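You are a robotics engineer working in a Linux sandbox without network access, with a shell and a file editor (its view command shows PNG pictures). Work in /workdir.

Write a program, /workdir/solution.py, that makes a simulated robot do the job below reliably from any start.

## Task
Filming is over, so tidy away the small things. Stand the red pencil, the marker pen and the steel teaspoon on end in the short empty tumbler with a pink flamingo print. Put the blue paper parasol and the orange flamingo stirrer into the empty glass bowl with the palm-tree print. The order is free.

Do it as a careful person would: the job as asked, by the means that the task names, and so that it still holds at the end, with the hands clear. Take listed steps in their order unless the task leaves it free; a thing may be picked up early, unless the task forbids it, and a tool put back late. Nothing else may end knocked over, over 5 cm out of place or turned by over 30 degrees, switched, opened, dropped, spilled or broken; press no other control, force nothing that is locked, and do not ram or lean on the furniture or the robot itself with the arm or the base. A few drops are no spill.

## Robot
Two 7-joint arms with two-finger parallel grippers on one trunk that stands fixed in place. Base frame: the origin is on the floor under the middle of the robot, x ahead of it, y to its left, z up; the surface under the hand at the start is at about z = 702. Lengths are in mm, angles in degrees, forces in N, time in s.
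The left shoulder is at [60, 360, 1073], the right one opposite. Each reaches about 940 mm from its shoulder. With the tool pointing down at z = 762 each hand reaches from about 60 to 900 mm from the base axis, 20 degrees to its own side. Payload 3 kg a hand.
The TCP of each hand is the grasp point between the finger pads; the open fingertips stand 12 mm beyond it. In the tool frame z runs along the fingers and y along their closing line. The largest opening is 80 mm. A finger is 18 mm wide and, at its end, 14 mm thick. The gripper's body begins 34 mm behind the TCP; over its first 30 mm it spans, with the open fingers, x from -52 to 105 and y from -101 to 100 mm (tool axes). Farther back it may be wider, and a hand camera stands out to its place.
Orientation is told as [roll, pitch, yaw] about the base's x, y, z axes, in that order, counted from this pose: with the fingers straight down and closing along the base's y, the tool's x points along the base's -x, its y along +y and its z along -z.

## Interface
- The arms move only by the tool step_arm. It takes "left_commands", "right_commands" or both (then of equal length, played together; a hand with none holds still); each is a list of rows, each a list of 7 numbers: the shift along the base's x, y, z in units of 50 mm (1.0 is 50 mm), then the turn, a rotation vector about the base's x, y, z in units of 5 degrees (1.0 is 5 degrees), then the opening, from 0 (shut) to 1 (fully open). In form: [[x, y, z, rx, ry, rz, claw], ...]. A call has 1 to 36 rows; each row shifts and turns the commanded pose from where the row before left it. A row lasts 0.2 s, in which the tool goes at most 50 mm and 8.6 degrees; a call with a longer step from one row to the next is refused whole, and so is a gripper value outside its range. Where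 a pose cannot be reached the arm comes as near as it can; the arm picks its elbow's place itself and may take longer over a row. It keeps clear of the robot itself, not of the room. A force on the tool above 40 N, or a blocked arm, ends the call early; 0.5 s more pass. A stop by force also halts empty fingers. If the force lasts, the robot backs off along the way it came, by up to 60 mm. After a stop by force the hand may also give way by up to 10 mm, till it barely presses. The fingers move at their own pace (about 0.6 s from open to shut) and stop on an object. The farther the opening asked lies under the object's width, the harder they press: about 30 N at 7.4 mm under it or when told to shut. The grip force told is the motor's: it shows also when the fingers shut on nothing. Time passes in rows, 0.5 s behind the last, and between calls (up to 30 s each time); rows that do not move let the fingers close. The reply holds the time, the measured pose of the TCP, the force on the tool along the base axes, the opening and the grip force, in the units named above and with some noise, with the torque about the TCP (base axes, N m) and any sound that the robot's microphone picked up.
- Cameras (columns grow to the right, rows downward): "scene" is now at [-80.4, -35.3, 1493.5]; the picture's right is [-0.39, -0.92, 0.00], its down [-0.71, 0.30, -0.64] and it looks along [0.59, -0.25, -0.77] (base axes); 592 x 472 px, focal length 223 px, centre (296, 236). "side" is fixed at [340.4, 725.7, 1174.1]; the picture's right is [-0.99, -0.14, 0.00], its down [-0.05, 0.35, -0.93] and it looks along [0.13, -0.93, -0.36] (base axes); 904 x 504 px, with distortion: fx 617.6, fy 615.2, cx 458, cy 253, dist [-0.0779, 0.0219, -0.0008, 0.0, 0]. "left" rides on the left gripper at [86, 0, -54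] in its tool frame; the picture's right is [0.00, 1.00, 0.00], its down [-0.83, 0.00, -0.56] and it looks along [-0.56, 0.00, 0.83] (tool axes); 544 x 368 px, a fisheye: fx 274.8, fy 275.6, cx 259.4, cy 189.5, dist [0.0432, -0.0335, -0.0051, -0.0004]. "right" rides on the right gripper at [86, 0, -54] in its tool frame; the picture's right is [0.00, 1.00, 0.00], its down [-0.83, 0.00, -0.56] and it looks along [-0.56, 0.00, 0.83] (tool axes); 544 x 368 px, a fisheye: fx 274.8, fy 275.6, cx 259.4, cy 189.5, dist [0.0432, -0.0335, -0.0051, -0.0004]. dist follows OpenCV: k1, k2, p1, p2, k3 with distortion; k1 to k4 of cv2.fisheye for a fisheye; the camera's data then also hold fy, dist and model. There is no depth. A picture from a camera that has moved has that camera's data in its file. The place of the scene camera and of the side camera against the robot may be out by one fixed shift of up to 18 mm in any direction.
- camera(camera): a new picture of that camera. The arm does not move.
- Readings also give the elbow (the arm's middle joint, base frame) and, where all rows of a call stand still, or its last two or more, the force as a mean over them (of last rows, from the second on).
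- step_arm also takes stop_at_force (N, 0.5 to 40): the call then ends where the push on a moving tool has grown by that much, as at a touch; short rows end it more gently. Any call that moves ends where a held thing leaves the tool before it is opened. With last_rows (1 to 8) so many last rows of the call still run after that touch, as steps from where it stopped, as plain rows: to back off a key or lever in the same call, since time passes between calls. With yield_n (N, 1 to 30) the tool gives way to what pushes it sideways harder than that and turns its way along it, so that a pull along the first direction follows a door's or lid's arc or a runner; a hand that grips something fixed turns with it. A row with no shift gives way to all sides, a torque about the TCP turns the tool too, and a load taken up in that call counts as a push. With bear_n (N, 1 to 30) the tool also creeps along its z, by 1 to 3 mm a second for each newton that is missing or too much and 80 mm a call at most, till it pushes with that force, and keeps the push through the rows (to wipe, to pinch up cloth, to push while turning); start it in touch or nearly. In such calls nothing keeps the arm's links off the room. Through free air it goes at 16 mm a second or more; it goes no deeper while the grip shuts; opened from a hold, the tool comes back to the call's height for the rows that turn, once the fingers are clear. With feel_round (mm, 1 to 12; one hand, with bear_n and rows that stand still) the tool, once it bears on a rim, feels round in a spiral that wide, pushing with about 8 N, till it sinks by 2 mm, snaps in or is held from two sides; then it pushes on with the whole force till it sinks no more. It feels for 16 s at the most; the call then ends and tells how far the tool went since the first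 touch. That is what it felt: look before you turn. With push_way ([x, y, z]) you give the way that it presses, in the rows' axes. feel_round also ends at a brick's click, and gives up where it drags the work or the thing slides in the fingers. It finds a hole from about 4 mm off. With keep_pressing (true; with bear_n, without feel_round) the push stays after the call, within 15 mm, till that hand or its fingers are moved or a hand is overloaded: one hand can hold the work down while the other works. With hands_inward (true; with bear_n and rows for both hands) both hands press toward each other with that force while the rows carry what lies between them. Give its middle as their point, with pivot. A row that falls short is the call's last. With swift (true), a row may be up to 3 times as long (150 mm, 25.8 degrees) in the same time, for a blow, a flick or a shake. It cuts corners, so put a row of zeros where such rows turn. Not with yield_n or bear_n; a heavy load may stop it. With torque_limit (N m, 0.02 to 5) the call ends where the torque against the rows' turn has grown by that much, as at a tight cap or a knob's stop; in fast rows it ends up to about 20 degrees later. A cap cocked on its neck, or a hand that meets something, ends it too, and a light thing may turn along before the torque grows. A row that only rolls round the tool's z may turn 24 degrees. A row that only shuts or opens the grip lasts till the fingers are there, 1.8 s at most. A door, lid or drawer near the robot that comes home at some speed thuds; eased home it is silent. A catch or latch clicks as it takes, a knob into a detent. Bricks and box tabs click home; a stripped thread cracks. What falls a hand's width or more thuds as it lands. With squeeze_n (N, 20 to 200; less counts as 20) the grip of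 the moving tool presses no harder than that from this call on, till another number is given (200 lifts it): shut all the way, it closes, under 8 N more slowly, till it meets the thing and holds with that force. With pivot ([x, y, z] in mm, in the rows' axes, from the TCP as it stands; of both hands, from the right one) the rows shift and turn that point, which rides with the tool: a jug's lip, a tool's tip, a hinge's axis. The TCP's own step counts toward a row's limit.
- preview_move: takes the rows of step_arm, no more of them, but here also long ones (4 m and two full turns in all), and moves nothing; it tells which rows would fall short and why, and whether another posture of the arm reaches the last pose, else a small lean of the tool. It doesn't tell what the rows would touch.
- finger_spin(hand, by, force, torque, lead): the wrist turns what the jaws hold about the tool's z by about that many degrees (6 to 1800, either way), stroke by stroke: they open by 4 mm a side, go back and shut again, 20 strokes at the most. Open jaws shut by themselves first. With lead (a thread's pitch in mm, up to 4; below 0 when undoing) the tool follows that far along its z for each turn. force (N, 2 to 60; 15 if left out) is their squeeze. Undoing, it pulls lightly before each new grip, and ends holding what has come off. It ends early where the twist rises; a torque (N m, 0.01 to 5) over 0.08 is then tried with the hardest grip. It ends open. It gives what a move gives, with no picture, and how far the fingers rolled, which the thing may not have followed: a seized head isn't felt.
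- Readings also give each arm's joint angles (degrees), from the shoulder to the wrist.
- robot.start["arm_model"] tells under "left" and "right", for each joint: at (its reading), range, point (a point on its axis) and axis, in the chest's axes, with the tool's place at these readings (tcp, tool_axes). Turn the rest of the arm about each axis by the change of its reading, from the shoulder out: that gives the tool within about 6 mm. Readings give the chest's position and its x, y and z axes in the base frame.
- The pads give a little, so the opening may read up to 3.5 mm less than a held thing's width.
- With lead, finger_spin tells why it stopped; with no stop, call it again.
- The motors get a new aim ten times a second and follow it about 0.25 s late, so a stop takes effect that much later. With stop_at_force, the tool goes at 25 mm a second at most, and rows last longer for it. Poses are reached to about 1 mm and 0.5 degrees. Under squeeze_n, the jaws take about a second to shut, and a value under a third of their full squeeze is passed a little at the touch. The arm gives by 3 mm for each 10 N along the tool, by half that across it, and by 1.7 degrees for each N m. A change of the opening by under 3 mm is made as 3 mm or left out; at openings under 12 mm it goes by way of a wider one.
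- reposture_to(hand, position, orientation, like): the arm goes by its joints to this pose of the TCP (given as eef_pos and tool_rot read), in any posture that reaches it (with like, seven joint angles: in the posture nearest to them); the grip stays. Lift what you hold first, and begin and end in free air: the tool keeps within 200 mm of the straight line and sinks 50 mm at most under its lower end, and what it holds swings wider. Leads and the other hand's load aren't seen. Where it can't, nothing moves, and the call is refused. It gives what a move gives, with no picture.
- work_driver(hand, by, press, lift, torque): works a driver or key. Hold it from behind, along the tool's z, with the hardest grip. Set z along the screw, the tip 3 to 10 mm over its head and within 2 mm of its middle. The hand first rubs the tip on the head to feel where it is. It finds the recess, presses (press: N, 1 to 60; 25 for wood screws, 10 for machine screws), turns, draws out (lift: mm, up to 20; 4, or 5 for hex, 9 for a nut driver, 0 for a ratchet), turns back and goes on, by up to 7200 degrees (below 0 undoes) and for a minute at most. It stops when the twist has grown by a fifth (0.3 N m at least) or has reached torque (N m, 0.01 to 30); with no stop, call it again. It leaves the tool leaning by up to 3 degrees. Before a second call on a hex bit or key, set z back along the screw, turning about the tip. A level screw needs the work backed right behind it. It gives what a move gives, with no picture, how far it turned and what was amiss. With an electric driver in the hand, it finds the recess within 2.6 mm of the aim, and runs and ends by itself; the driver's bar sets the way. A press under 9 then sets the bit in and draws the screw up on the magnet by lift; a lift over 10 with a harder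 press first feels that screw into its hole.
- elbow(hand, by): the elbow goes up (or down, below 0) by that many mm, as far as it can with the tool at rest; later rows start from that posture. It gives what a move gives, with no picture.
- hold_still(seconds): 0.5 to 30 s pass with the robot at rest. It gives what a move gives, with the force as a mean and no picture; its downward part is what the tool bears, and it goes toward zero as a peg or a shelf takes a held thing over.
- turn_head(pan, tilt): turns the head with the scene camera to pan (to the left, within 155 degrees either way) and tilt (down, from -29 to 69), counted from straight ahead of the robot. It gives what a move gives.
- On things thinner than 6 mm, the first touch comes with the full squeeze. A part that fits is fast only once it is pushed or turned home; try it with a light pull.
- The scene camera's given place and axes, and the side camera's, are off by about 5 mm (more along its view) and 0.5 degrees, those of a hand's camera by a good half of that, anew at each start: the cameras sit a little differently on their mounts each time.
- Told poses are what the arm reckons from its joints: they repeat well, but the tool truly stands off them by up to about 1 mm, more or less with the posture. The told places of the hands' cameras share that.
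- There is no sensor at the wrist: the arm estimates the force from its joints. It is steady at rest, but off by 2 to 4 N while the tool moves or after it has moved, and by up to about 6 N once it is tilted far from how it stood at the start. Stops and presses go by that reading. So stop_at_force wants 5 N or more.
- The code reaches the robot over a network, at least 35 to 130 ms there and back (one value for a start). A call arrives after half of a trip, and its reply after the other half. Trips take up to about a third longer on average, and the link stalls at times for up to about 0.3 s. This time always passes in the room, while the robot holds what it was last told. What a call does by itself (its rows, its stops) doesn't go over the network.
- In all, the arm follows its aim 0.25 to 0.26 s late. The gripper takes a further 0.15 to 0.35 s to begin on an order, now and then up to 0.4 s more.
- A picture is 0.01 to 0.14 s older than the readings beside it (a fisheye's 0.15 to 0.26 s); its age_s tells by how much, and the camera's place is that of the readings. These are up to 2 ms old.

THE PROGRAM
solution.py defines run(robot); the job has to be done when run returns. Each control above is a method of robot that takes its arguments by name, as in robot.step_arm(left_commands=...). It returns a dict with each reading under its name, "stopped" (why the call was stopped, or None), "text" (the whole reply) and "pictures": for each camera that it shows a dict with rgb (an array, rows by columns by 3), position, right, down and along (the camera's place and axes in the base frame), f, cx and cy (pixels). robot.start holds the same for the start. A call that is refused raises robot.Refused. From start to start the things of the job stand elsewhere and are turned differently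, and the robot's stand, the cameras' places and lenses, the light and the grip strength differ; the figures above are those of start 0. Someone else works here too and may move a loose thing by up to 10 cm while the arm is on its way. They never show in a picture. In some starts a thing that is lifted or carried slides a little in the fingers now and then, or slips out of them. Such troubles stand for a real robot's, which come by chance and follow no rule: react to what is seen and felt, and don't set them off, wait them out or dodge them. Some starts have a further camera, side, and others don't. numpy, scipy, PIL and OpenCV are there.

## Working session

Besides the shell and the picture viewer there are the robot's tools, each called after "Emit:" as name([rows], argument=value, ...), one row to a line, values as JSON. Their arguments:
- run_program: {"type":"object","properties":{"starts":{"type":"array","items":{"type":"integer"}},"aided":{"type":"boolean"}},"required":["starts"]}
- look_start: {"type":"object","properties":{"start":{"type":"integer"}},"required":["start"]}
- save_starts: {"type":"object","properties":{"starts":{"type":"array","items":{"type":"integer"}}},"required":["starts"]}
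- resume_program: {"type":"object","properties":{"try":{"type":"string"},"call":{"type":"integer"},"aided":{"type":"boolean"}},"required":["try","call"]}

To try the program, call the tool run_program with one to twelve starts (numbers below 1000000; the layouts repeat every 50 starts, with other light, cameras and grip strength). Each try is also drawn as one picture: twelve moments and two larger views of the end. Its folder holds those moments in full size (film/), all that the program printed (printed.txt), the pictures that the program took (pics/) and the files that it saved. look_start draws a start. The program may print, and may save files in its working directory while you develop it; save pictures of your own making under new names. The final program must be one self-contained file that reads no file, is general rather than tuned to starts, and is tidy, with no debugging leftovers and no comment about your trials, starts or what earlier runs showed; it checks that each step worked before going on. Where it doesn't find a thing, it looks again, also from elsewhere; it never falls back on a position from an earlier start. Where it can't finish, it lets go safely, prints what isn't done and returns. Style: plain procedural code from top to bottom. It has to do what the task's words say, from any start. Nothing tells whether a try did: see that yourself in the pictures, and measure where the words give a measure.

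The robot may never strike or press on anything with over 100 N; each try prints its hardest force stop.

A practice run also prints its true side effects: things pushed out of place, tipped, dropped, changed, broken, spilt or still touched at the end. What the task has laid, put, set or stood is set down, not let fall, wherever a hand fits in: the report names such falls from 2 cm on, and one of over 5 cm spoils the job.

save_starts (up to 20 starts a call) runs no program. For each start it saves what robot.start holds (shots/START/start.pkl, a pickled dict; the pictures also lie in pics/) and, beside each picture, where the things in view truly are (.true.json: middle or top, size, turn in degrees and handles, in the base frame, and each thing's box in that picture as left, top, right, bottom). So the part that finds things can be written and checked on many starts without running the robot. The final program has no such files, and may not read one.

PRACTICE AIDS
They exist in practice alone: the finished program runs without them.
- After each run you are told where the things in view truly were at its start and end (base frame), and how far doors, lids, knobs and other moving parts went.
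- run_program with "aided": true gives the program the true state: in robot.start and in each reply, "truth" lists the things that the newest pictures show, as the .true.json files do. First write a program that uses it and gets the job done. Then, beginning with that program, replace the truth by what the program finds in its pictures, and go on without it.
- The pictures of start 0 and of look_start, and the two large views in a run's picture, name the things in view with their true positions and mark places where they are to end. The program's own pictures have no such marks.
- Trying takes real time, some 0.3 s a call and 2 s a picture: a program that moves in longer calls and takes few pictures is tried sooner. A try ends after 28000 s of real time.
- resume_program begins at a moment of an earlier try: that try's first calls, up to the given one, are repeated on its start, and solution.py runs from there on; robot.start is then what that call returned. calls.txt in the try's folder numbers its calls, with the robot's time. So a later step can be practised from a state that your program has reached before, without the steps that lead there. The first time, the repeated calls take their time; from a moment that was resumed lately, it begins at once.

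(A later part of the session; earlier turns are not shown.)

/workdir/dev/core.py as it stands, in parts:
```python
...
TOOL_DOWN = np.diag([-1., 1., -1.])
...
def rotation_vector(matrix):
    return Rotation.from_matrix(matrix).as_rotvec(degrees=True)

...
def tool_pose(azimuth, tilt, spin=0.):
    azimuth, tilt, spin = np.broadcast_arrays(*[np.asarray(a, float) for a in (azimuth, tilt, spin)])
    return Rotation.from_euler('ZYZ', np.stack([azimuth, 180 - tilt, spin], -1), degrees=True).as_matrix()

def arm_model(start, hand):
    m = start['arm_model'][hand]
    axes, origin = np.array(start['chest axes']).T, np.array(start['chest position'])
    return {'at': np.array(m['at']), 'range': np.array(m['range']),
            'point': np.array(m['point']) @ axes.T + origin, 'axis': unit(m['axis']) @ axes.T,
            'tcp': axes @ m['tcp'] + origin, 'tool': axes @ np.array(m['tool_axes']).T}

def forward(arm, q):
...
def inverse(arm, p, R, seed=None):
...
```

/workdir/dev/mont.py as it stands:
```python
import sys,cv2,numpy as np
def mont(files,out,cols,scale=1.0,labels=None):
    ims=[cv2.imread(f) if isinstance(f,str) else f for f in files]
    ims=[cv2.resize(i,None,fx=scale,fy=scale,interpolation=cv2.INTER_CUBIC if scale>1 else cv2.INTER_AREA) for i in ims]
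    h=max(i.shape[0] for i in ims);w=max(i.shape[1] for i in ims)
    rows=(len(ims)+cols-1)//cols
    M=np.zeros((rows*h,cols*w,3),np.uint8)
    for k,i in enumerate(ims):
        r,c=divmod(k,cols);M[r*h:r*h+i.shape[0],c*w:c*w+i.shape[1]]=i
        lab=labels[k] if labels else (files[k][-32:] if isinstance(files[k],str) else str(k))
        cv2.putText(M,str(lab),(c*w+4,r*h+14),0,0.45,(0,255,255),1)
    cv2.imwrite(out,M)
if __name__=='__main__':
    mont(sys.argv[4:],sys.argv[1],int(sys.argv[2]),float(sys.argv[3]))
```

View /workdir/view/a.png

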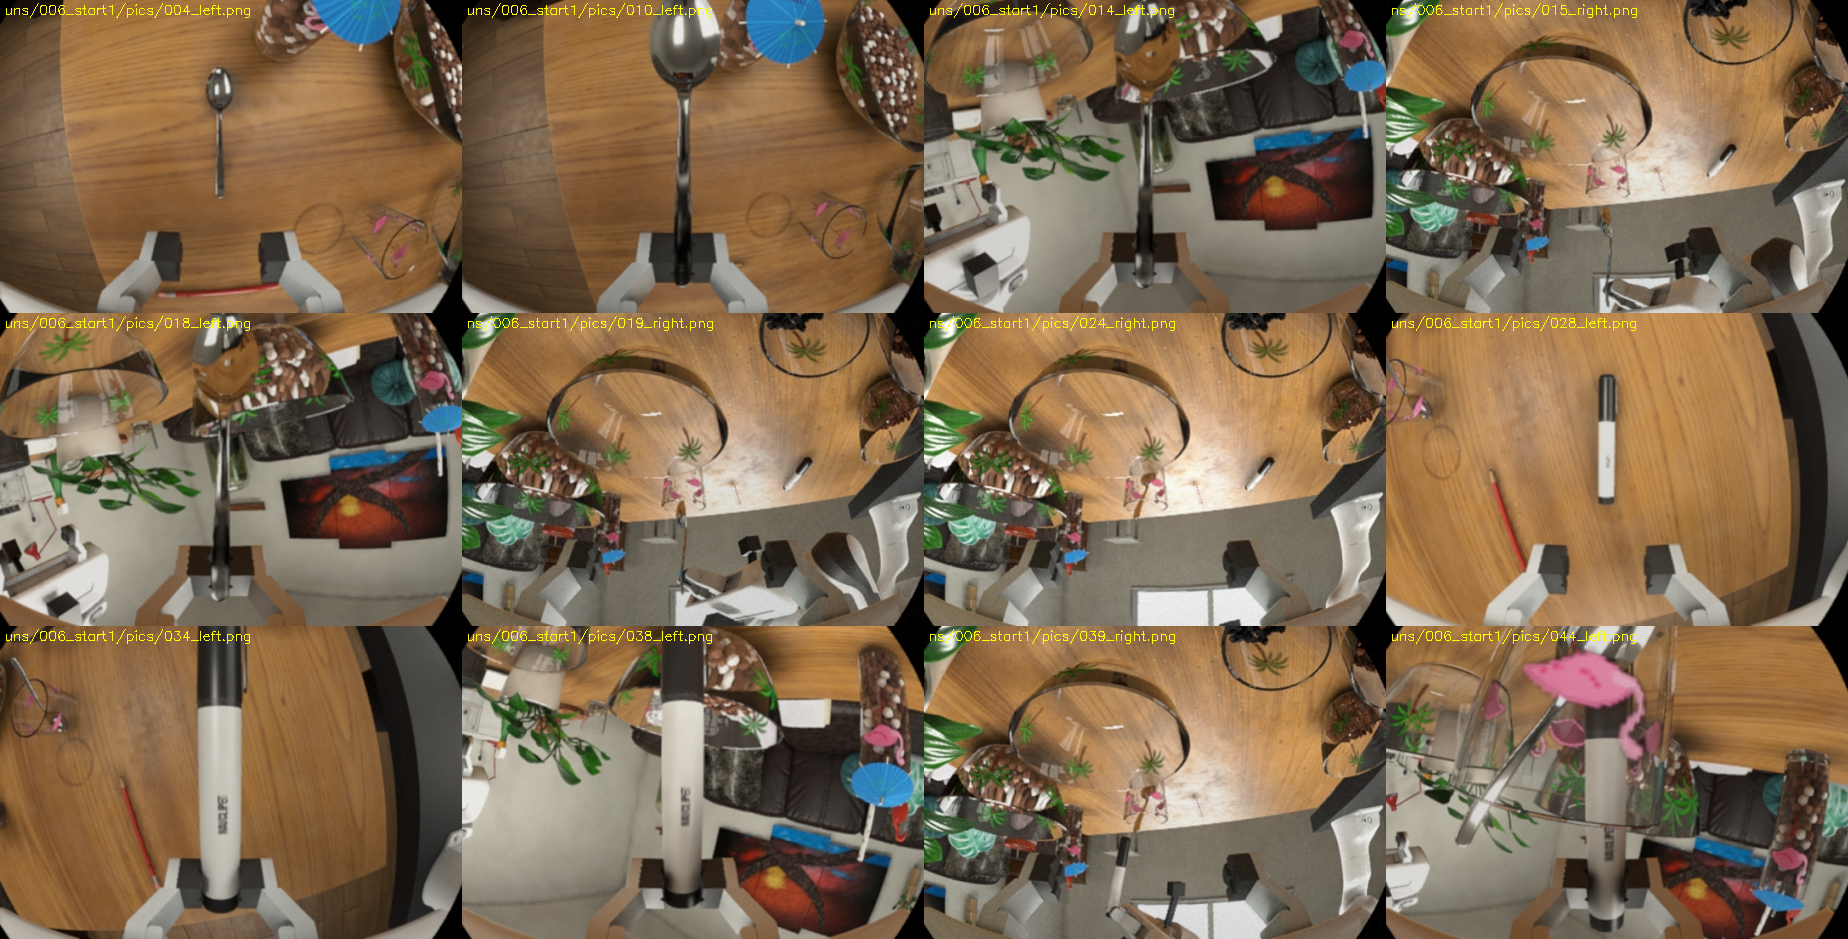

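```bash
cd /workdir; cat >> dev/core.py <<'E'

def pose(job, hand):
    now = job['now']
    return (np.array(now[hand + '_eef_pos'], float),
            Rotation.from_euler('xyz', now[hand + '_tool_rot'], degrees=True).as_matrix() @ TOOL_DOWN)

def joints(job, hand):
    return np.array(job['now'][hand + '_joint angles'], float)

def follow(job, hand, path, gap, pace=30., rest=0, **options):
    p0, R0 = pose(job, hand)
    rows = []
    for p, R in path:
        shift, turn = p - p0, rotation_vector(R @ R0.T)
        n = int(max(1, np.ceil(np.linalg.norm(shift) / pace), np.ceil(np.linalg.norm(turn) / min(8, pace / 3))))
        rows += [[*map(float, shift / n / 50), *map(float, turn / n / 5), gap / 80]] * n
        p0, R0 = p, R
    rows += [[0] * 6 + [gap / 80]] * rest
    for first in range(0, len(rows), 36):
        job['now'] = job['robot'].step_arm(**{hand + '_commands': rows[first:first + 36]}, **options)
        if job['now']['stopped']:
            return False
    p, R = pose(job, hand)
    return np.linalg.norm(p - p0) < 4 and np.linalg.norm(rotation_vector(R @ R0.T)) < 3
E
cat > solution.py <<'E'
import sys,pickle;sys.path.insert(0,'/workdir/dev')
from core import *
def travel(job,h,p,R):
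    arm=job['arms'][h];q,ok=inverse(arm,np.array([p],float),R[None]);q0=joints(job,h)
    n=int(np.abs(q[0]-q0).max()/6)+2;t=np.linspace(0,1,n+1)[1:,None]
    P,RR,_,_=forward(arm,q0+(q[0]-q0)*t);p0=pose(job,h)[0];P[:,2]=np.maximum(P[:,2],p0[2]+(p[2]-p0[2])*t[:,0]);P[-1]=p;RR[-1]=R
    r=follow(job,h,list(zip(P,RR)),80,pace=40,rest=2)
    if not r or not ok[0] or np.abs(joints(job,h)-q[0]).max()>45: print(h,p,ok,r,q.round(),joints(job,h),job['now']['stopped'])
def run(robot):
    job={'robot':robot,'now':robot.start,'arms':{h:arm_model(robot.start,h) for h in ('left','right')}}
    views=[(h,robot.start['pictures'][h]) for h in ('left','right')];truth=list(robot.start['truth'])
    travel(job,'right',[450,-480,1060],tool_pose(0,0))
    for h,m in (('left',1),('right',-1)):
        for x,y,z,az,tilt,spin in ((340,150,1010,0,-25,0),(520,90,1010,0,-20,0),(600,140,1020,0,0,90),(740,220,1010,0,30,180),(760,70,1010,-15,35,180)):
            if m<0: y+=80; 
            travel(job,h,np.array([x,y*m,z],float),tool_pose(az*m,tilt,spin))
            r=robot.camera(camera=h);views.append((h,r['pictures'][h]));truth+=r['truth']
        travel(job,h,np.array([450,480*m,1060.]),tool_pose(0,0))
    pickle.dump((views,truth,{k:v for k,v in robot.start.items() if k!='pictures'}),open('survey.pkl','wb'))
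    print(job['now']['t'])
E
```

```text
(no output)
```

Emit:
run_program(starts=[3,21], aided=true)

```text
start 3: the program ran to its end; ended at 61 s after 25 calls; force stops 0; side effects: none; picture: runs/007_start3/film.png
truly, at the start (base frame, mm): pencil middle [515.0, 187.0, 706.0], turned -170.0 degrees; flamingo tumbler middle [698.0, 145.0, 745.0], turned 3.0 degrees; marker pen middle [271.0, -17.0, 711.0], turned -102.0 degrees; teaspoon middle [914.0, 151.0, 709.0], turned 53.0 degrees; paper cocktail parasol middle [871.0, 19.0, 830.0], turned -85.0 degrees; medium palm-print bowl middle [525.0, -174.0, 742.0], turned -166.0 degrees; flamingo stirrer middle [888.0, 29.0, 808.0], turned -89.0 degrees; palm-print tumbler middle [470.0, -350.0, 745.0], turned -90.0 degrees; small palm-print bowl middle [310.0, -180.0, 738.0], turned -90.0 degrees; small flamingo bowl middle [330.0, -340.0, 738.0], turned -90.0 degrees; potted climbing plant middle [740.0, -470.0, 815.0], turned -90.0 degrees; small nursery pot middle [545.0, -520.0, 744.0], turned -90.0 degrees; spotted paper straw middle [892.0, 15.0, 825.0], turned -88.0 degrees; big palm-print bowl middle [850.0, -206.0, 758.0], turned -90.0 degrees
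truly, at the end (base frame, mm): pencil middle [515.0, 187.0, 706.0], turned -170.0 degrees; flamingo tumbler middle [698.0, 145.0, 745.0], turned 3.0 degrees; marker pen middle [271.0, -17.0, 711.0], turned -102.0 degrees; teaspoon middle [914.0, 151.0, 709.0], turned 53.0 degrees; paper cocktail parasol middle [871.0, 19.0, 830.0], turned -85.0 degrees; medium palm-print bowl middle [525.0, -174.0, 742.0], turned -166.0 degrees; flamingo stirrer middle [888.0, 29.0, 808.0], turned -89.0 degrees; small nursery pot middle [545.0, -520.0, 744.0], turned -90.0 degrees; palm-print tumbler middle [470.0, -350.0, 745.0], turned -90.0 degrees; flour scoop middle [380.0, -570.0, 723.0], turned -90.0 degrees; small flamingo bowl middle [330.0, -340.0, 738.0], turned -90.0 degrees; potted climbing plant middle [740.0, -470.0, 815.0], turned -90.0 degrees; wooden spoon middle [250.0, -570.0, 710.0], turned -90.0 degrees; kitchen scale middle [585.0, -725.0, 711.0], turned -90.0 degrees
truly, parts that move: left table drawer slides from 0 (shut) to 300 (open) mm: 0 at the start, 0 to 0 on the way, 0 at the end; pull-out reading board slides from 0 (shut) to 150 (open) mm: 150 at the start, 150 to 150 on the way, 150 at the end
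61.3

start 21: the program ran to its end; ended at 64 s after 26 calls; force stops 0; side effects: none; picture: runs/007_start21/film.png
truly, at the start (base frame, mm): pencil middle [647.0, 122.0, 706.0], turned -24.0 degrees; flamingo tumbler middle [597.0, -85.0, 745.0], turned 170.0 degrees; marker pen middle [270.0, -62.0, 711.0], turned 174.0 degrees; teaspoon middle [677.0, 242.0, 709.0], turned 30.0 degrees; paper cocktail parasol middle [871.0, 19.0, 830.0], turned -85.0 degrees; medium palm-print bowl middle [625.0, -275.0, 742.0], turned -85.0 degrees; flamingo stirrer middle [888.0, 29.0, 808.0], turned -89.0 degrees; palm-print tumbler middle [470.0, -350.0, 745.0], turned -90.0 degrees; potted climbing plant middle [740.0, -470.0, 815.0], turned -90.0 degrees; small nursery pot middle [545.0, -520.0, 744.0], turned -90.0 degrees; small flamingo bowl middle [330.0, -340.0, 738.0], turned -90.0 degrees; big palm-print bowl middle [850.0, -206.0, 758.0], turned -90.0 degrees; small palm-print bowl middle [310.0, -180.0, 738.0], turned -90.0 degrees; flour scoop middle [380.0, -570.0, 723.0], turned -90.0 degrees; flamingo tumbler middle [929.0, -360.0, 745.0], turned -90.0 degrees
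truly, at the end (base frame, mm): pencil middle [647.0, 122.0, 706.0], turned -24.0 degrees; flamingo tumbler middle [597.0, -85.0, 745.0], turned 170.0 degrees; marker pen middle [270.0, -62.0, 711.0], turned 174.0 degrees; teaspoon middle [677.0, 242.0, 709.0], turned 30.0 degrees; paper cocktail parasol middle [871.0, 19.0, 830.0], turned -85.0 degrees; medium palm-print bowl middle [625.0, -275.0, 742.0], turned -85.0 degrees; flamingo stirrer middle [888.0, 29.0, 808.0], turned -89.0 degrees; small nursery pot middle [545.0, -520.0, 744.0], turned -90.0 degrees; palm-print tumbler middle [470.0, -350.0, 745.0], turned -90.0 degrees; flour scoop middle [380.0, -570.0, 723.0], turned -90.0 degrees; small flamingo bowl middle [330.0, -340.0, 738.0], turned -90.0 degrees; potted climbing plant middle [740.0, -470.0, 815.0], turned -90.0 degrees; wooden spoon middle [250.0, -570.0, 710.0], turned -90.0 degrees; kitchen scale middle [585.0, -725.0, 711.0], turned -90.0 degrees
truly, parts that move: left table drawer slides from 0 (shut) to 300 (open) mm: 0 at the start, 0 to 0 on the way, 0 at the end; pull-out reading board slides from 0 (shut) to 150 (open) mm: 150 at the start, 150 to 150 on the way, 150 at the end
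64.2
```

```bash
cd /workdir; ls runs/007_start21; f=$(ls runs/007_start21/pics/*{left,right}.png | sort); python3 dev/mont.py view/a.png 4 0.85 $f
```

```text
calls.txt
film
film.png
pics
printed.txt
solution.py
survey.pkl
```

View /workdir/view/a.png

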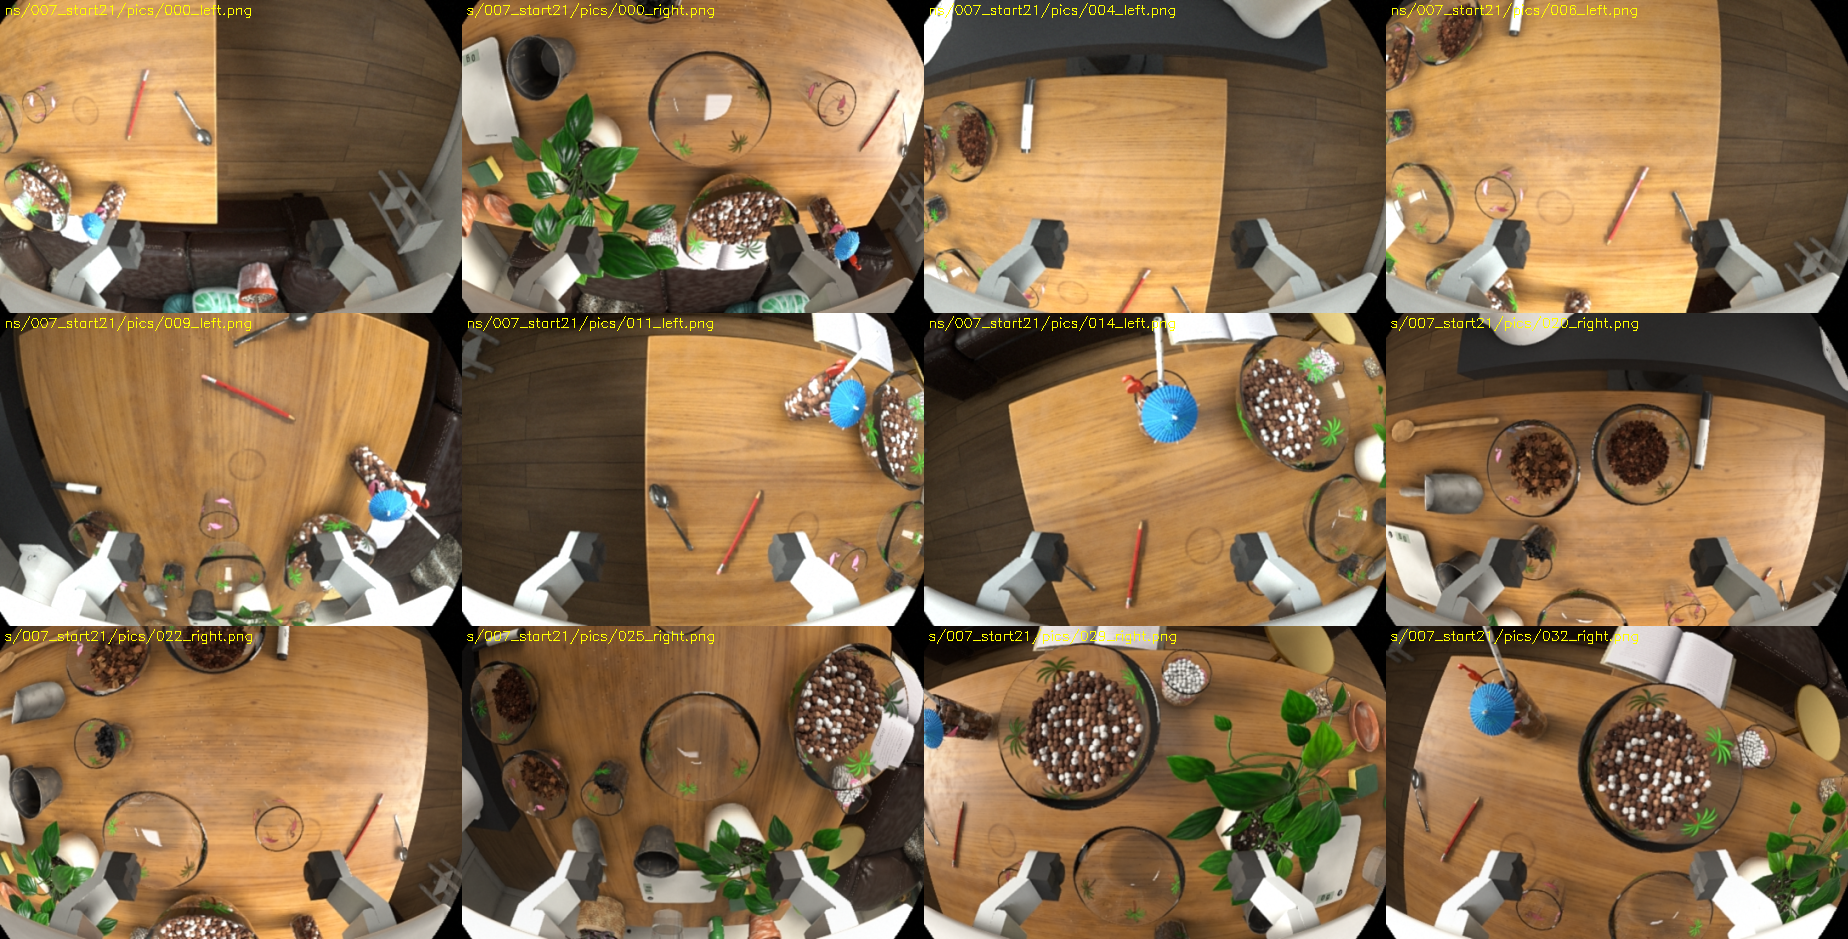

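Emit:
run_program(starts=[0,7,9,14,15,19,26,28], aided=true)

```text
start 0: the program ran to its end; ended at 64 s after 26 calls; force stops 0; side effects: none; picture: runs/008_start0/film.png
truly, at the start (base frame, mm): pencil middle [304.0, 18.0, 706.0], turned 102.0 degrees; flamingo tumbler middle [654.0, -164.0, 745.0], turned -151.0 degrees; marker pen middle [412.0, -21.0, 711.0], turned 39.0 degrees; teaspoon middle [780.0, -6.0, 709.0], turned 76.0 degrees; paper cocktail parasol middle [871.0, -31.0, 830.0], turned -85.0 degrees; medium palm-print bowl middle [625.0, -325.0, 742.0], turned -85.0 degrees; flamingo stirrer middle [888.0, -21.0, 808.0], turned -89.0 degrees; palm-print tumbler middle [470.0, -400.0, 745.0], turned -90.0 degrees; potted climbing plant middle [740.0, -520.0, 815.0], turned -90.0 degrees; big palm-print bowl middle [850.0, -256.0, 758.0], turned -90.0 degrees; small nursery pot middle [545.0, -570.0, 744.0], turned -90.0 degrees; spotted paper straw middle [892.0, -35.0, 825.0], turned -88.0 degrees; small flamingo bowl middle [330.0, -390.0, 738.0], turned -90.0 degrees
truly, at the end (base frame, mm): pencil middle [304.0, 18.0, 706.0], turned 102.0 degrees; flamingo tumbler middle [654.0, -164.0, 745.0], turned -151.0 degrees; marker pen middle [412.0, -21.0, 711.0], turned 39.0 degrees; teaspoon middle [780.0, -6.0, 709.0], turned 76.0 degrees; paper cocktail parasol middle [871.0, -31.0, 830.0], turned -85.0 degrees; medium palm-print bowl middle [625.0, -325.0, 742.0], turned -85.0 degrees; flamingo stirrer middle [888.0, -21.0, 808.0], turned -89.0 degrees; palm-print tumbler middle [470.0, -400.0, 745.0], turned -90.0 degrees; small nursery pot middle [545.0, -570.0, 744.0], turned -90.0 degrees; small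 flamingo bowl middle [330.0, -390.0, 738.0], turned -90.0 degrees; flour scoop middle [380.0, -620.0, 723.0], turned -90.0 degrees; potted climbing plant middle [740.0, -520.0, 815.0], turned -90.0 degrees; small palm-print bowl middle [310.0, -230.0, 738.0], turned -90.0 degrees; wooden spoon middle [250.0, -620.0, 710.0], turned -90.0 degrees
truly, parts that move: left table drawer slides from 0 (shut) to 300 (open) mm: 0 at the start, 0 to 0 on the way, 0 at the end; pull-out reading board slides from 0 (shut) to 150 (open) mm: 150 at the start, 150 to 150 on the way, 150 at the end
64.1

start 7: the program ran to its end; ended at 61 s after 25 calls; force stops 0; side effects: none; picture: runs/008_start7/film.png
truly, at the start (base frame, mm): pencil middle [400.0, 243.0, 706.0], turned -103.0 degrees; flamingo tumbler middle [669.0, 9.0, 745.0], turned 176.0 degrees; marker pen middle [473.0, -76.0, 711.0], turned 114.0 degrees; teaspoon middle [539.0, 260.0, 709.0], turned -11.0 degrees; paper cocktail parasol middle [871.0, 120.0, 830.0], turned -85.0 degrees; medium palm-print bowl middle [625.0, -175.0, 742.0], turned -85.0 degrees; flamingo stirrer middle [888.0, 129.0, 808.0], turned -89.0 degrees; palm-print tumbler middle [470.0, -250.0, 745.0], turned -90.0 degrees; potted climbing plant middle [740.0, -370.0, 815.0], turned -90.0 degrees; big palm-print bowl middle [850.0, -105.0, 758.0], turned -90.0 degrees; small nursery pot middle [545.0, -420.0, 744.0], turned -90.0 degrees; small flamingo bowl middle [330.0, -240.0, 738.0], turned -90.0 degrees; small palm-print bowl middle [310.0, -80.0, 738.0], turned -90.0 degrees; flamingo tumbler middle [929.0, -260.0, 745.0], turned -90.0 degrees; spotted paper straw middle [892.0, 115.0, 825.0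], turned -88.0 degrees
truly, at the end (base frame, mm): pencil middle [400.0, 243.0, 706.0], turned -103.0 degrees; flamingo tumbler middle [669.0, 9.0, 745.0], turned 176.0 degrees; marker pen middle [473.0, -76.0, 711.0], turned 114.0 degrees; teaspoon middle [539.0, 260.0, 709.0], turned -11.0 degrees; paper cocktail parasol middle [871.0, 120.0, 830.0], turned -85.0 degrees; medium palm-print bowl middle [625.0, -175.0, 742.0], turned -85.0 degrees; flamingo stirrer middle [888.0, 129.0, 808.0], turned -89.0 degrees; small nursery pot middle [545.0, -420.0, 744.0], turned -90.0 degrees; flour scoop middle [380.0, -470.0, 723.0], turned -90.0 degrees; kitchen scale tare button middle [499.0, -680.0, 721.0], slid to -0.0 (shut 0.0, open 2.0); potted climbing plant middle [740.0, -370.0, 815.0], turned -90.0 degrees; kitchen scale middle [585.0, -625.0, 711.0], turned -90.0 degrees; palm-print tumbler middle [470.0, -250.0, 745.0], turned -90.0 degrees; wooden spoon middle [250.0, -470.0, 710.0], turned -90.0 degrees; potted tradescantia middle [316.0, -762.0, 863.0], turned -90.0 degrees; small flamingo bowl middle [330.0, -240.0, 738.0], turned -90.0 degrees
truly, parts that move: kitchen scale tare button slides from 0 (shut) to 2 (open) mm: -0 at the start, -0 to -0 on the way, -0 at the end; pull-out reading board slides from 0 (shut) to 150 (open) mm: 150 at the start, 150 to 150 on the way, 150 at the end
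60.7

start 9: the program ran to its end; ended at 59 s after 25 calls; force stops 0; side effects: none; picture: runs/008_start9/film.png
truly, at the start (base frame, mm): pencil middle [539.0, 141.0, 706.0], turned -77.0 degrees; flamingo tumbler middle [752.0, 247.0, 745.0], turned -173.0 degrees; marker pen middle [555.0, -14.0, 711.0], turned -178.0 degrees; teaspoon middle [905.0, 294.0, 709.0], turned 145.0 degrees; paper cocktail parasol middle [871.0, 69.0, 830.0], turned -85.0 degrees; medium palm-print bowl middle [625.0, -225.0, 742.0], turned -85.0 degrees; flamingo stirrer middle [888.0, 79.0, 808.0], turned -89.0 degrees; palm-print tumbler middle [470.0, -300.0, 745.0], turned -90.0 degrees; small palm-print bowl middle [310.0, -130.0, 738.0], turned -90.0 degrees; small flamingo bowl middle [330.0, -290.0, 738.0], turned -90.0 degrees; potted climbing plant middle [740.0, -420.0, 815.0], turned -90.0 degrees; small nursery pot middle [545.0, -470.0, 744.0], turned -90.0 degrees; big palm-print bowl middle [850.0, -156.0, 758.0], turned -90.0 degrees; left table drawer middle [405.0, -43.0, 597.0], slid to 0.0 (shut 0.0, open 300.0)
truly, at the end (base frame, mm): pencil middle [539.0, 141.0, 706.0], turned -77.0 degrees; flamingo tumbler middle [752.0, 247.0, 745.0], turned -173.0 degrees; marker pen middle [555.0, -14.0, 711.0], turned -178.0 degrees; teaspoon middle [905.0, 294.0, 709.0], turned 145.0 degrees; paper cocktail parasol middle [871.0, 69.0, 830.0], turned -85.0 degrees; medium palm-print bowl middle [625.0, -225.0, 742.0], turned -85.0 degrees; flamingo stirrer middle [888.0, 79.0, 808.0], turned -89.0 degrees; small nursery pot middle [545.0, -470.0, 744.0], turned -90.0 degrees; flour scoop middle [380.0, -520.0, 723.0], turned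 -90.0 degrees; palm-print tumbler middle [470.0, -300.0, 745.0], turned -90.0 degrees; potted climbing plant middle [740.0, -420.0, 815.0], turned -90.0 degrees; small flamingo bowl middle [330.0, -290.0, 738.0], turned -90.0 degrees; wooden spoon middle [250.0, -520.0, 710.0], turned -90.0 degrees; kitchen scale middle [585.0, -675.0, 711.0], turned -90.0 degrees; kitchen scale tare button middle [499.0, -730.0, 721.0], slid to -0.0 (shut 0.0, open 2.0)
truly, parts that move: left table drawer slides from 0 (shut) to 300 (open) mm: 0 at the start, 0 to 0 on the way, 0 at the end; kitchen scale tare button slides from 0 (shut) to 2 (open) mm: -0 at the start, -0 to -0 on the way, -0 at the end; pull-out reading board slides from 0 (shut) to 150 (open) mm: 150 at the start, 150 to 150 on the way, 150 at the end
59.3

start 14: the program ran to its end; ended at 59 s after 25 calls; force stops 0; side effects: none; picture: runs/008_start14/film.png
truly, at the start (base frame, mm): pencil middle [277.0, 122.0, 706.0], turned -115.0 degrees; flamingo tumbler middle [551.0, 167.0, 745.0], turned 65.0 degrees; marker pen middle [262.0, -73.0, 711.0], turned -58.0 degrees; teaspoon middle [820.0, 69.0, 709.0], turned -165.0 degrees; paper cocktail parasol middle [871.0, -31.0, 830.0], turned -85.0 degrees; medium palm-print bowl middle [591.0, -132.0, 742.0], turned -136.0 degrees; flamingo stirrer middle [888.0, -21.0, 808.0], turned -89.0 degrees; palm-print tumbler middle [470.0, -400.0, 745.0], turned -90.0 degrees; small palm-print bowl middle [310.0, -230.0, 738.0], turned -90.0 degrees; small flamingo bowl middle [330.0, -390.0, 738.0], turned -90.0 degrees; big palm-print bowl middle [850.0, -256.0, 758.0], turned -90.0 degrees
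truly, at the end (base frame, mm): pencil middle [277.0, 122.0, 706.0], turned -115.0 degrees; flamingo tumbler middle [551.0, 167.0, 745.0], turned 65.0 degrees; marker pen middle [262.0, -73.0, 711.0], turned -58.0 degrees; teaspoon middle [820.0, 69.0, 709.0], turned -165.0 degrees; paper cocktail parasol middle [871.0, -31.0, 830.0], turned -85.0 degrees; medium palm-print bowl middle [591.0, -132.0, 742.0], turned -136.0 degrees; flamingo stirrer middle [888.0, -21.0, 808.0], turned -89.0 degrees; palm-print tumbler middle [470.0, -400.0, 745.0], turned -90.0 degrees; small nursery pot middle [545.0, -570.0, 744.0], turned -90.0 degrees; small flamingo bowl middle [330.0, -390.0, 738.0], turned -90.0 degrees; flour scoop middle [380.0, -620.0, 723.0], turned -90.0 degrees; potted climbing plant middle [740.0, -520.0, 815.0], turned -90.0 degrees; small palm-print bowl middle [310.0, -230.0, 738.0], turned -90.0 degrees; wooden spoon middle [250.0, -620.0, 710.0], turned -90.0 degrees
truly, parts that move: left table drawer slides from 0 (shut) to 300 (open) mm: 0 at the start, 0 to 0 on the way, 0 at the end; pull-out reading board slides from 0 (shut) to 150 (open) mm: 150 at the start, 150 to 150 on the way, 150 at the end
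59.4

start 15: the program ran to its end; ended at 65 s after 26 calls; force stops 0; side effects: none; picture: runs/008_start15/film.png
truly, at the start (base frame, mm): pencil middle [591.0, 170.0, 706.0], turned 85.0 degrees; flamingo tumbler middle [786.0, 110.0, 745.0], turned -8.0 degrees; marker pen middle [381.0, 133.0, 711.0], turned -159.0 degrees; teaspoon middle [573.0, -84.0, 709.0], turned 26.0 degrees; paper cocktail parasol middle [871.0, -31.0, 830.0], turned -85.0 degrees; medium palm-print bowl middle [626.0, -241.0, 742.0], turned -83.0 degrees; flamingo stirrer middle [888.0, -21.0, 808.0], turned -89.0 degrees; potted climbing plant middle [740.0, -520.0, 815.0], turned -90.0 degrees; palm-print tumbler middle [470.0, -400.0, 745.0], turned -90.0 degrees; big palm-print bowl middle [850.0, -256.0, 758.0], turned -90.0 degrees; small nursery pot middle [545.0, -570.0, 744.0], turned -90.0 degrees
truly, at the end (base frame, mm): pencil middle [591.0, 170.0, 706.0], turned 85.0 degrees; flamingo tumbler middle [786.0, 110.0, 745.0], turned -8.0 degrees; marker pen middle [381.0, 133.0, 711.0], turned -159.0 degrees; teaspoon middle [573.0, -84.0, 709.0], turned 26.0 degrees; paper cocktail parasol middle [871.0, -31.0, 830.0], turned -85.0 degrees; medium palm-print bowl middle [626.0, -241.0, 742.0], turned -83.0 degrees; flamingo stirrer middle [888.0, -21.0, 808.0], turned -89.0 degrees; palm-print tumbler middle [470.0, -400.0, 745.0], turned -90.0 degrees; small nursery pot middle [545.0, -570.0, 744.0], turned -90.0 degrees; small flamingo bowl middle [330.0, -390.0, 738.0], turned -90.0 degrees; flour scoop middle [380.0, -620.0, 723.0], turned -90.0 degrees; potted climbing plant middle [740.0, -520.0, 815.0], turned -90.0 degrees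; small palm-print bowl middle [310.0, -230.0, 738.0], turned -90.0 degrees; wooden spoon middle [250.0, -620.0, 710.0], turned -90.0 degrees
truly, parts that move: left table drawer slides from 0 (shut) to 300 (open) mm: 0 at the start, 0 to 0 on the way, 0 at the end; pull-out reading board slides from 0 (shut) to 150 (open) mm: 150 at the start, 150 to 150 on the way, 150 at the end
65.4

start 19: the program ran to its end; ended at 61 s after 25 calls; force stops 0; side effects: none; picture: runs/008_start19/film.png
truly, at the start (base frame, mm): pencil middle [372.0, 180.0, 706.0], turned -161.0 degrees; flamingo tumbler middle [621.0, 135.0, 745.0], turned 123.0 degrees; marker pen middle [495.0, 118.0, 711.0], turned -77.0 degrees; teaspoon middle [840.0, 249.0, 709.0], turned -11.0 degrees; paper cocktail parasol middle [871.0, 119.0, 830.0], turned -85.0 degrees; medium palm-print bowl middle [625.0, -175.0, 742.0], turned -85.0 degrees; flamingo stirrer middle [888.0, 129.0, 808.0], turned -89.0 degrees; palm-print tumbler middle [470.0, -250.0, 745.0], turned -90.0 degrees; potted climbing plant middle [740.0, -370.0, 815.0], turned -90.0 degrees; small nursery pot middle [545.0, -420.0, 744.0], turned -90.0 degrees; small flamingo bowl middle [330.0, -240.0, 738.0], turned -90.0 degrees; small palm-print bowl middle [310.0, -80.0, 738.0], turned -90.0 degrees; big palm-print bowl middle [850.0, -106.0, 758.0], turned -90.0 degrees
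truly, at the end (base frame, mm): pencil middle [372.0, 180.0, 706.0], turned -161.0 degrees; flamingo tumbler middle [621.0, 135.0, 745.0], turned 123.0 degrees; marker pen middle [495.0, 118.0, 711.0], turned -77.0 degrees; teaspoon middle [840.0, 249.0, 709.0], turned -11.0 degrees; paper cocktail parasol middle [871.0, 119.0, 830.0], turned -85.0 degrees; medium palm-print bowl middle [625.0, -175.0, 742.0], turned -85.0 degrees; flamingo stirrer middle [888.0, 129.0, 808.0], turned -89.0 degrees; small nursery pot middle [545.0, -420.0, 744.0], turned -90.0 degrees; flour scoop middle [380.0, -470.0, 723.0], turned -90.0 degrees; kitchen scale tare button middle [499.0, -680.0, 721.0], slid to -0.0 (shut 0.0, open 2.0); potted climbing plant middle [740.0, -370.0, 815.0], turned -90.0 degrees; palm-print tumbler middle [470.0, -250.0, 745.0], turned -90.0 degrees; kitchen scale middle [585.0, -625.0, 711.0], turned -90.0 degrees; wooden spoon middle [250.0, -470.0, 710.0], turned -90.0 degrees; small flamingo bowl middle [330.0, -240.0, 738.0], turned -90.0 degrees; potted tradescantia middle [316.0, -762.0, 863.0], turned -90.0 degrees
truly, parts that move: kitchen scale tare button slides from 0 (shut) to 2 (open) mm: -0 at the start, -0 to -0 on the way, -0 at the end; pull-out reading board slides from 0 (shut) to 150 (open) mm: 150 at the start, 150 to 150 on the way, 150 at the end
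61.3

start 26: the program ran to its end; ended at 61 s after 25 calls; force stops 0; side effects: none; picture: runs/008_start26/film.png
truly, at the start (base frame, mm): pencil middle [433.0, 214.0, 706.0], turned 64.0 degrees; flamingo tumbler middle [754.0, 239.0, 745.0], turned 111.0 degrees; marker pen middle [575.0, -6.0, 711.0], turned -27.0 degrees; teaspoon middle [511.0, 285.0, 709.0], turned 94.0 degrees; paper cocktail parasol middle [871.0, 69.0, 830.0], turned -85.0 degrees; medium palm-print bowl middle [625.0, -225.0, 742.0], turned -85.0 degrees; flamingo stirrer middle [888.0, 79.0, 808.0], turned -89.0 degrees; palm-print tumbler middle [470.0, -300.0, 745.0], turned -90.0 degrees; potted climbing plant middle [740.0, -420.0, 815.0], turned -90.0 degrees; big palm-print bowl middle [850.0, -156.0, 758.0], turned -90.0 degrees; small palm-print bowl middle [310.0, -130.0, 738.0], turned -90.0 degrees; small flamingo bowl middle [330.0, -290.0, 738.0], turned -90.0 degrees; small nursery pot middle [545.0, -470.0, 744.0], turned -90.0 degrees; spotted paper straw middle [892.0, 65.0, 825.0], turned -88.0 degrees
truly, at the end (base frame, mm): pencil middle [433.0, 214.0, 706.0], turned 64.0 degrees; flamingo tumbler middle [754.0, 239.0, 745.0], turned 111.0 degrees; marker pen middle [575.0, -6.0, 711.0], turned -27.0 degrees; teaspoon middle [511.0, 285.0, 709.0], turned 94.0 degrees; paper cocktail parasol middle [871.0, 69.0, 830.0], turned -85.0 degrees; medium palm-print bowl middle [625.0, -225.0, 742.0], turned -85.0 degrees; flamingo stirrer middle [888.0, 79.0, 808.0], turned -89.0 degrees; small nursery pot middle [545.0, -470.0, 744.0], turned -90.0 degrees; flour scoop middle [380.0, -520.0, 723.0], turned -90.0 degrees; palm-print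 tumbler middle [470.0, -300.0, 745.0], turned -90.0 degrees; potted climbing plant middle [740.0, -420.0, 815.0], turned -90.0 degrees; small flamingo bowl middle [330.0, -290.0, 738.0], turned -90.0 degrees; wooden spoon middle [250.0, -520.0, 710.0], turned -90.0 degrees; kitchen scale middle [585.0, -675.0, 711.0], turned -90.0 degrees; kitchen scale tare button middle [499.0, -730.0, 721.0], slid to -0.0 (shut 0.0, open 2.0)
truly, parts that move: kitchen scale tare button slides from 0 (shut) to 2 (open) mm: -0 at the start, -0 to -0 on the way, -0 at the end; left table drawer slides from 0 (shut) to 300 (open) mm: 0 at the start, 0 to 0 on the way, 0 at the end; pull-out reading board slides from 0 (shut) to 150 (open) mm: 150 at the start, 150 to 150 on the way, 150 at the end
60.8

start 28: the program ran to its end; ended at 67 s after 26 calls; force stops 0; side effects: none; picture: runs/008_start28/film.png
truly, at the start (base frame, mm): pencil middle [346.0, 193.0, 706.0], turned -55.0 degrees; flamingo tumbler middle [463.0, -128.0, 745.0], turned 155.0 degrees; marker pen middle [519.0, 211.0, 711.0], turned 42.0 degrees; teaspoon middle [757.0, 24.0, 709.0], turned 129.0 degrees; paper cocktail parasol middle [871.0, 19.0, 830.0], turned -85.0 degrees; medium palm-print bowl middle [625.0, -275.0, 742.0], turned -85.0 degrees; flamingo stirrer middle [888.0, 29.0, 808.0], turned -89.0 degrees; palm-print tumbler middle [470.0, -350.0, 745.0], turned -90.0 degrees; big palm-print bowl middle [850.0, -206.0, 758.0], turned -90.0 degrees; potted climbing plant middle [740.0, -470.0, 815.0], turned -90.0 degrees; spotted paper straw middle [892.0, 15.0, 825.0], turned -88.0 degrees; small palm-print bowl middle [310.0, -180.0, 738.0], turned -90.0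 degrees; small nursery pot middle [545.0, -520.0, 744.0], turned -90.0 degrees; small flamingo bowl middle [330.0, -340.0, 738.0], turned -90.0 degrees; tall flamingo glass middle [879.0, 20.0, 782.0], turned -90.0 degrees; flamingo tumbler middle [929.0, -360.0, 745.0], turned -90.0 degrees
truly, at the end (base frame, mm): pencil middle [346.0, 193.0, 706.0], turned -55.0 degrees; flamingo tumbler middle [463.0, -128.0, 745.0], turned 155.0 degrees; marker pen middle [519.0, 211.0, 711.0], turned 42.0 degrees; teaspoon middle [757.0, 24.0, 709.0], turned 129.0 degrees; paper cocktail parasol middle [871.0, 19.0, 830.0], turned -85.0 degrees; medium palm-print bowl middle [625.0, -275.0, 742.0], turned -85.0 degrees; flamingo stirrer middle [888.0, 29.0, 808.0], turned -89.0 degrees; small nursery pot middle [545.0, -520.0, 744.0], turned -90.0 degrees; palm-print tumbler middle [470.0, -350.0, 745.0], turned -90.0 degrees; flour scoop middle [380.0, -570.0, 723.0], turned -90.0 degrees; small flamingo bowl middle [330.0, -340.0, 738.0], turned -90.0 degrees; potted climbing plant middle [740.0, -470.0, 815.0], turned -90.0 degrees; wooden spoon middle [250.0, -570.0, 710.0], turned -90.0 degrees; kitchen scale middle [585.0, -725.0, 711.0], turned -90.0 degrees
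truly, parts that move: left table drawer slides from 0 (shut) to 300 (open) mm: 0 at the start, 0 to 0 on the way, 0 at the end; pull-out reading board slides from 0 (shut) to 150 (open) mm: 150 at the start, 150 to 150 on the way, 150 at the end
66.9
```

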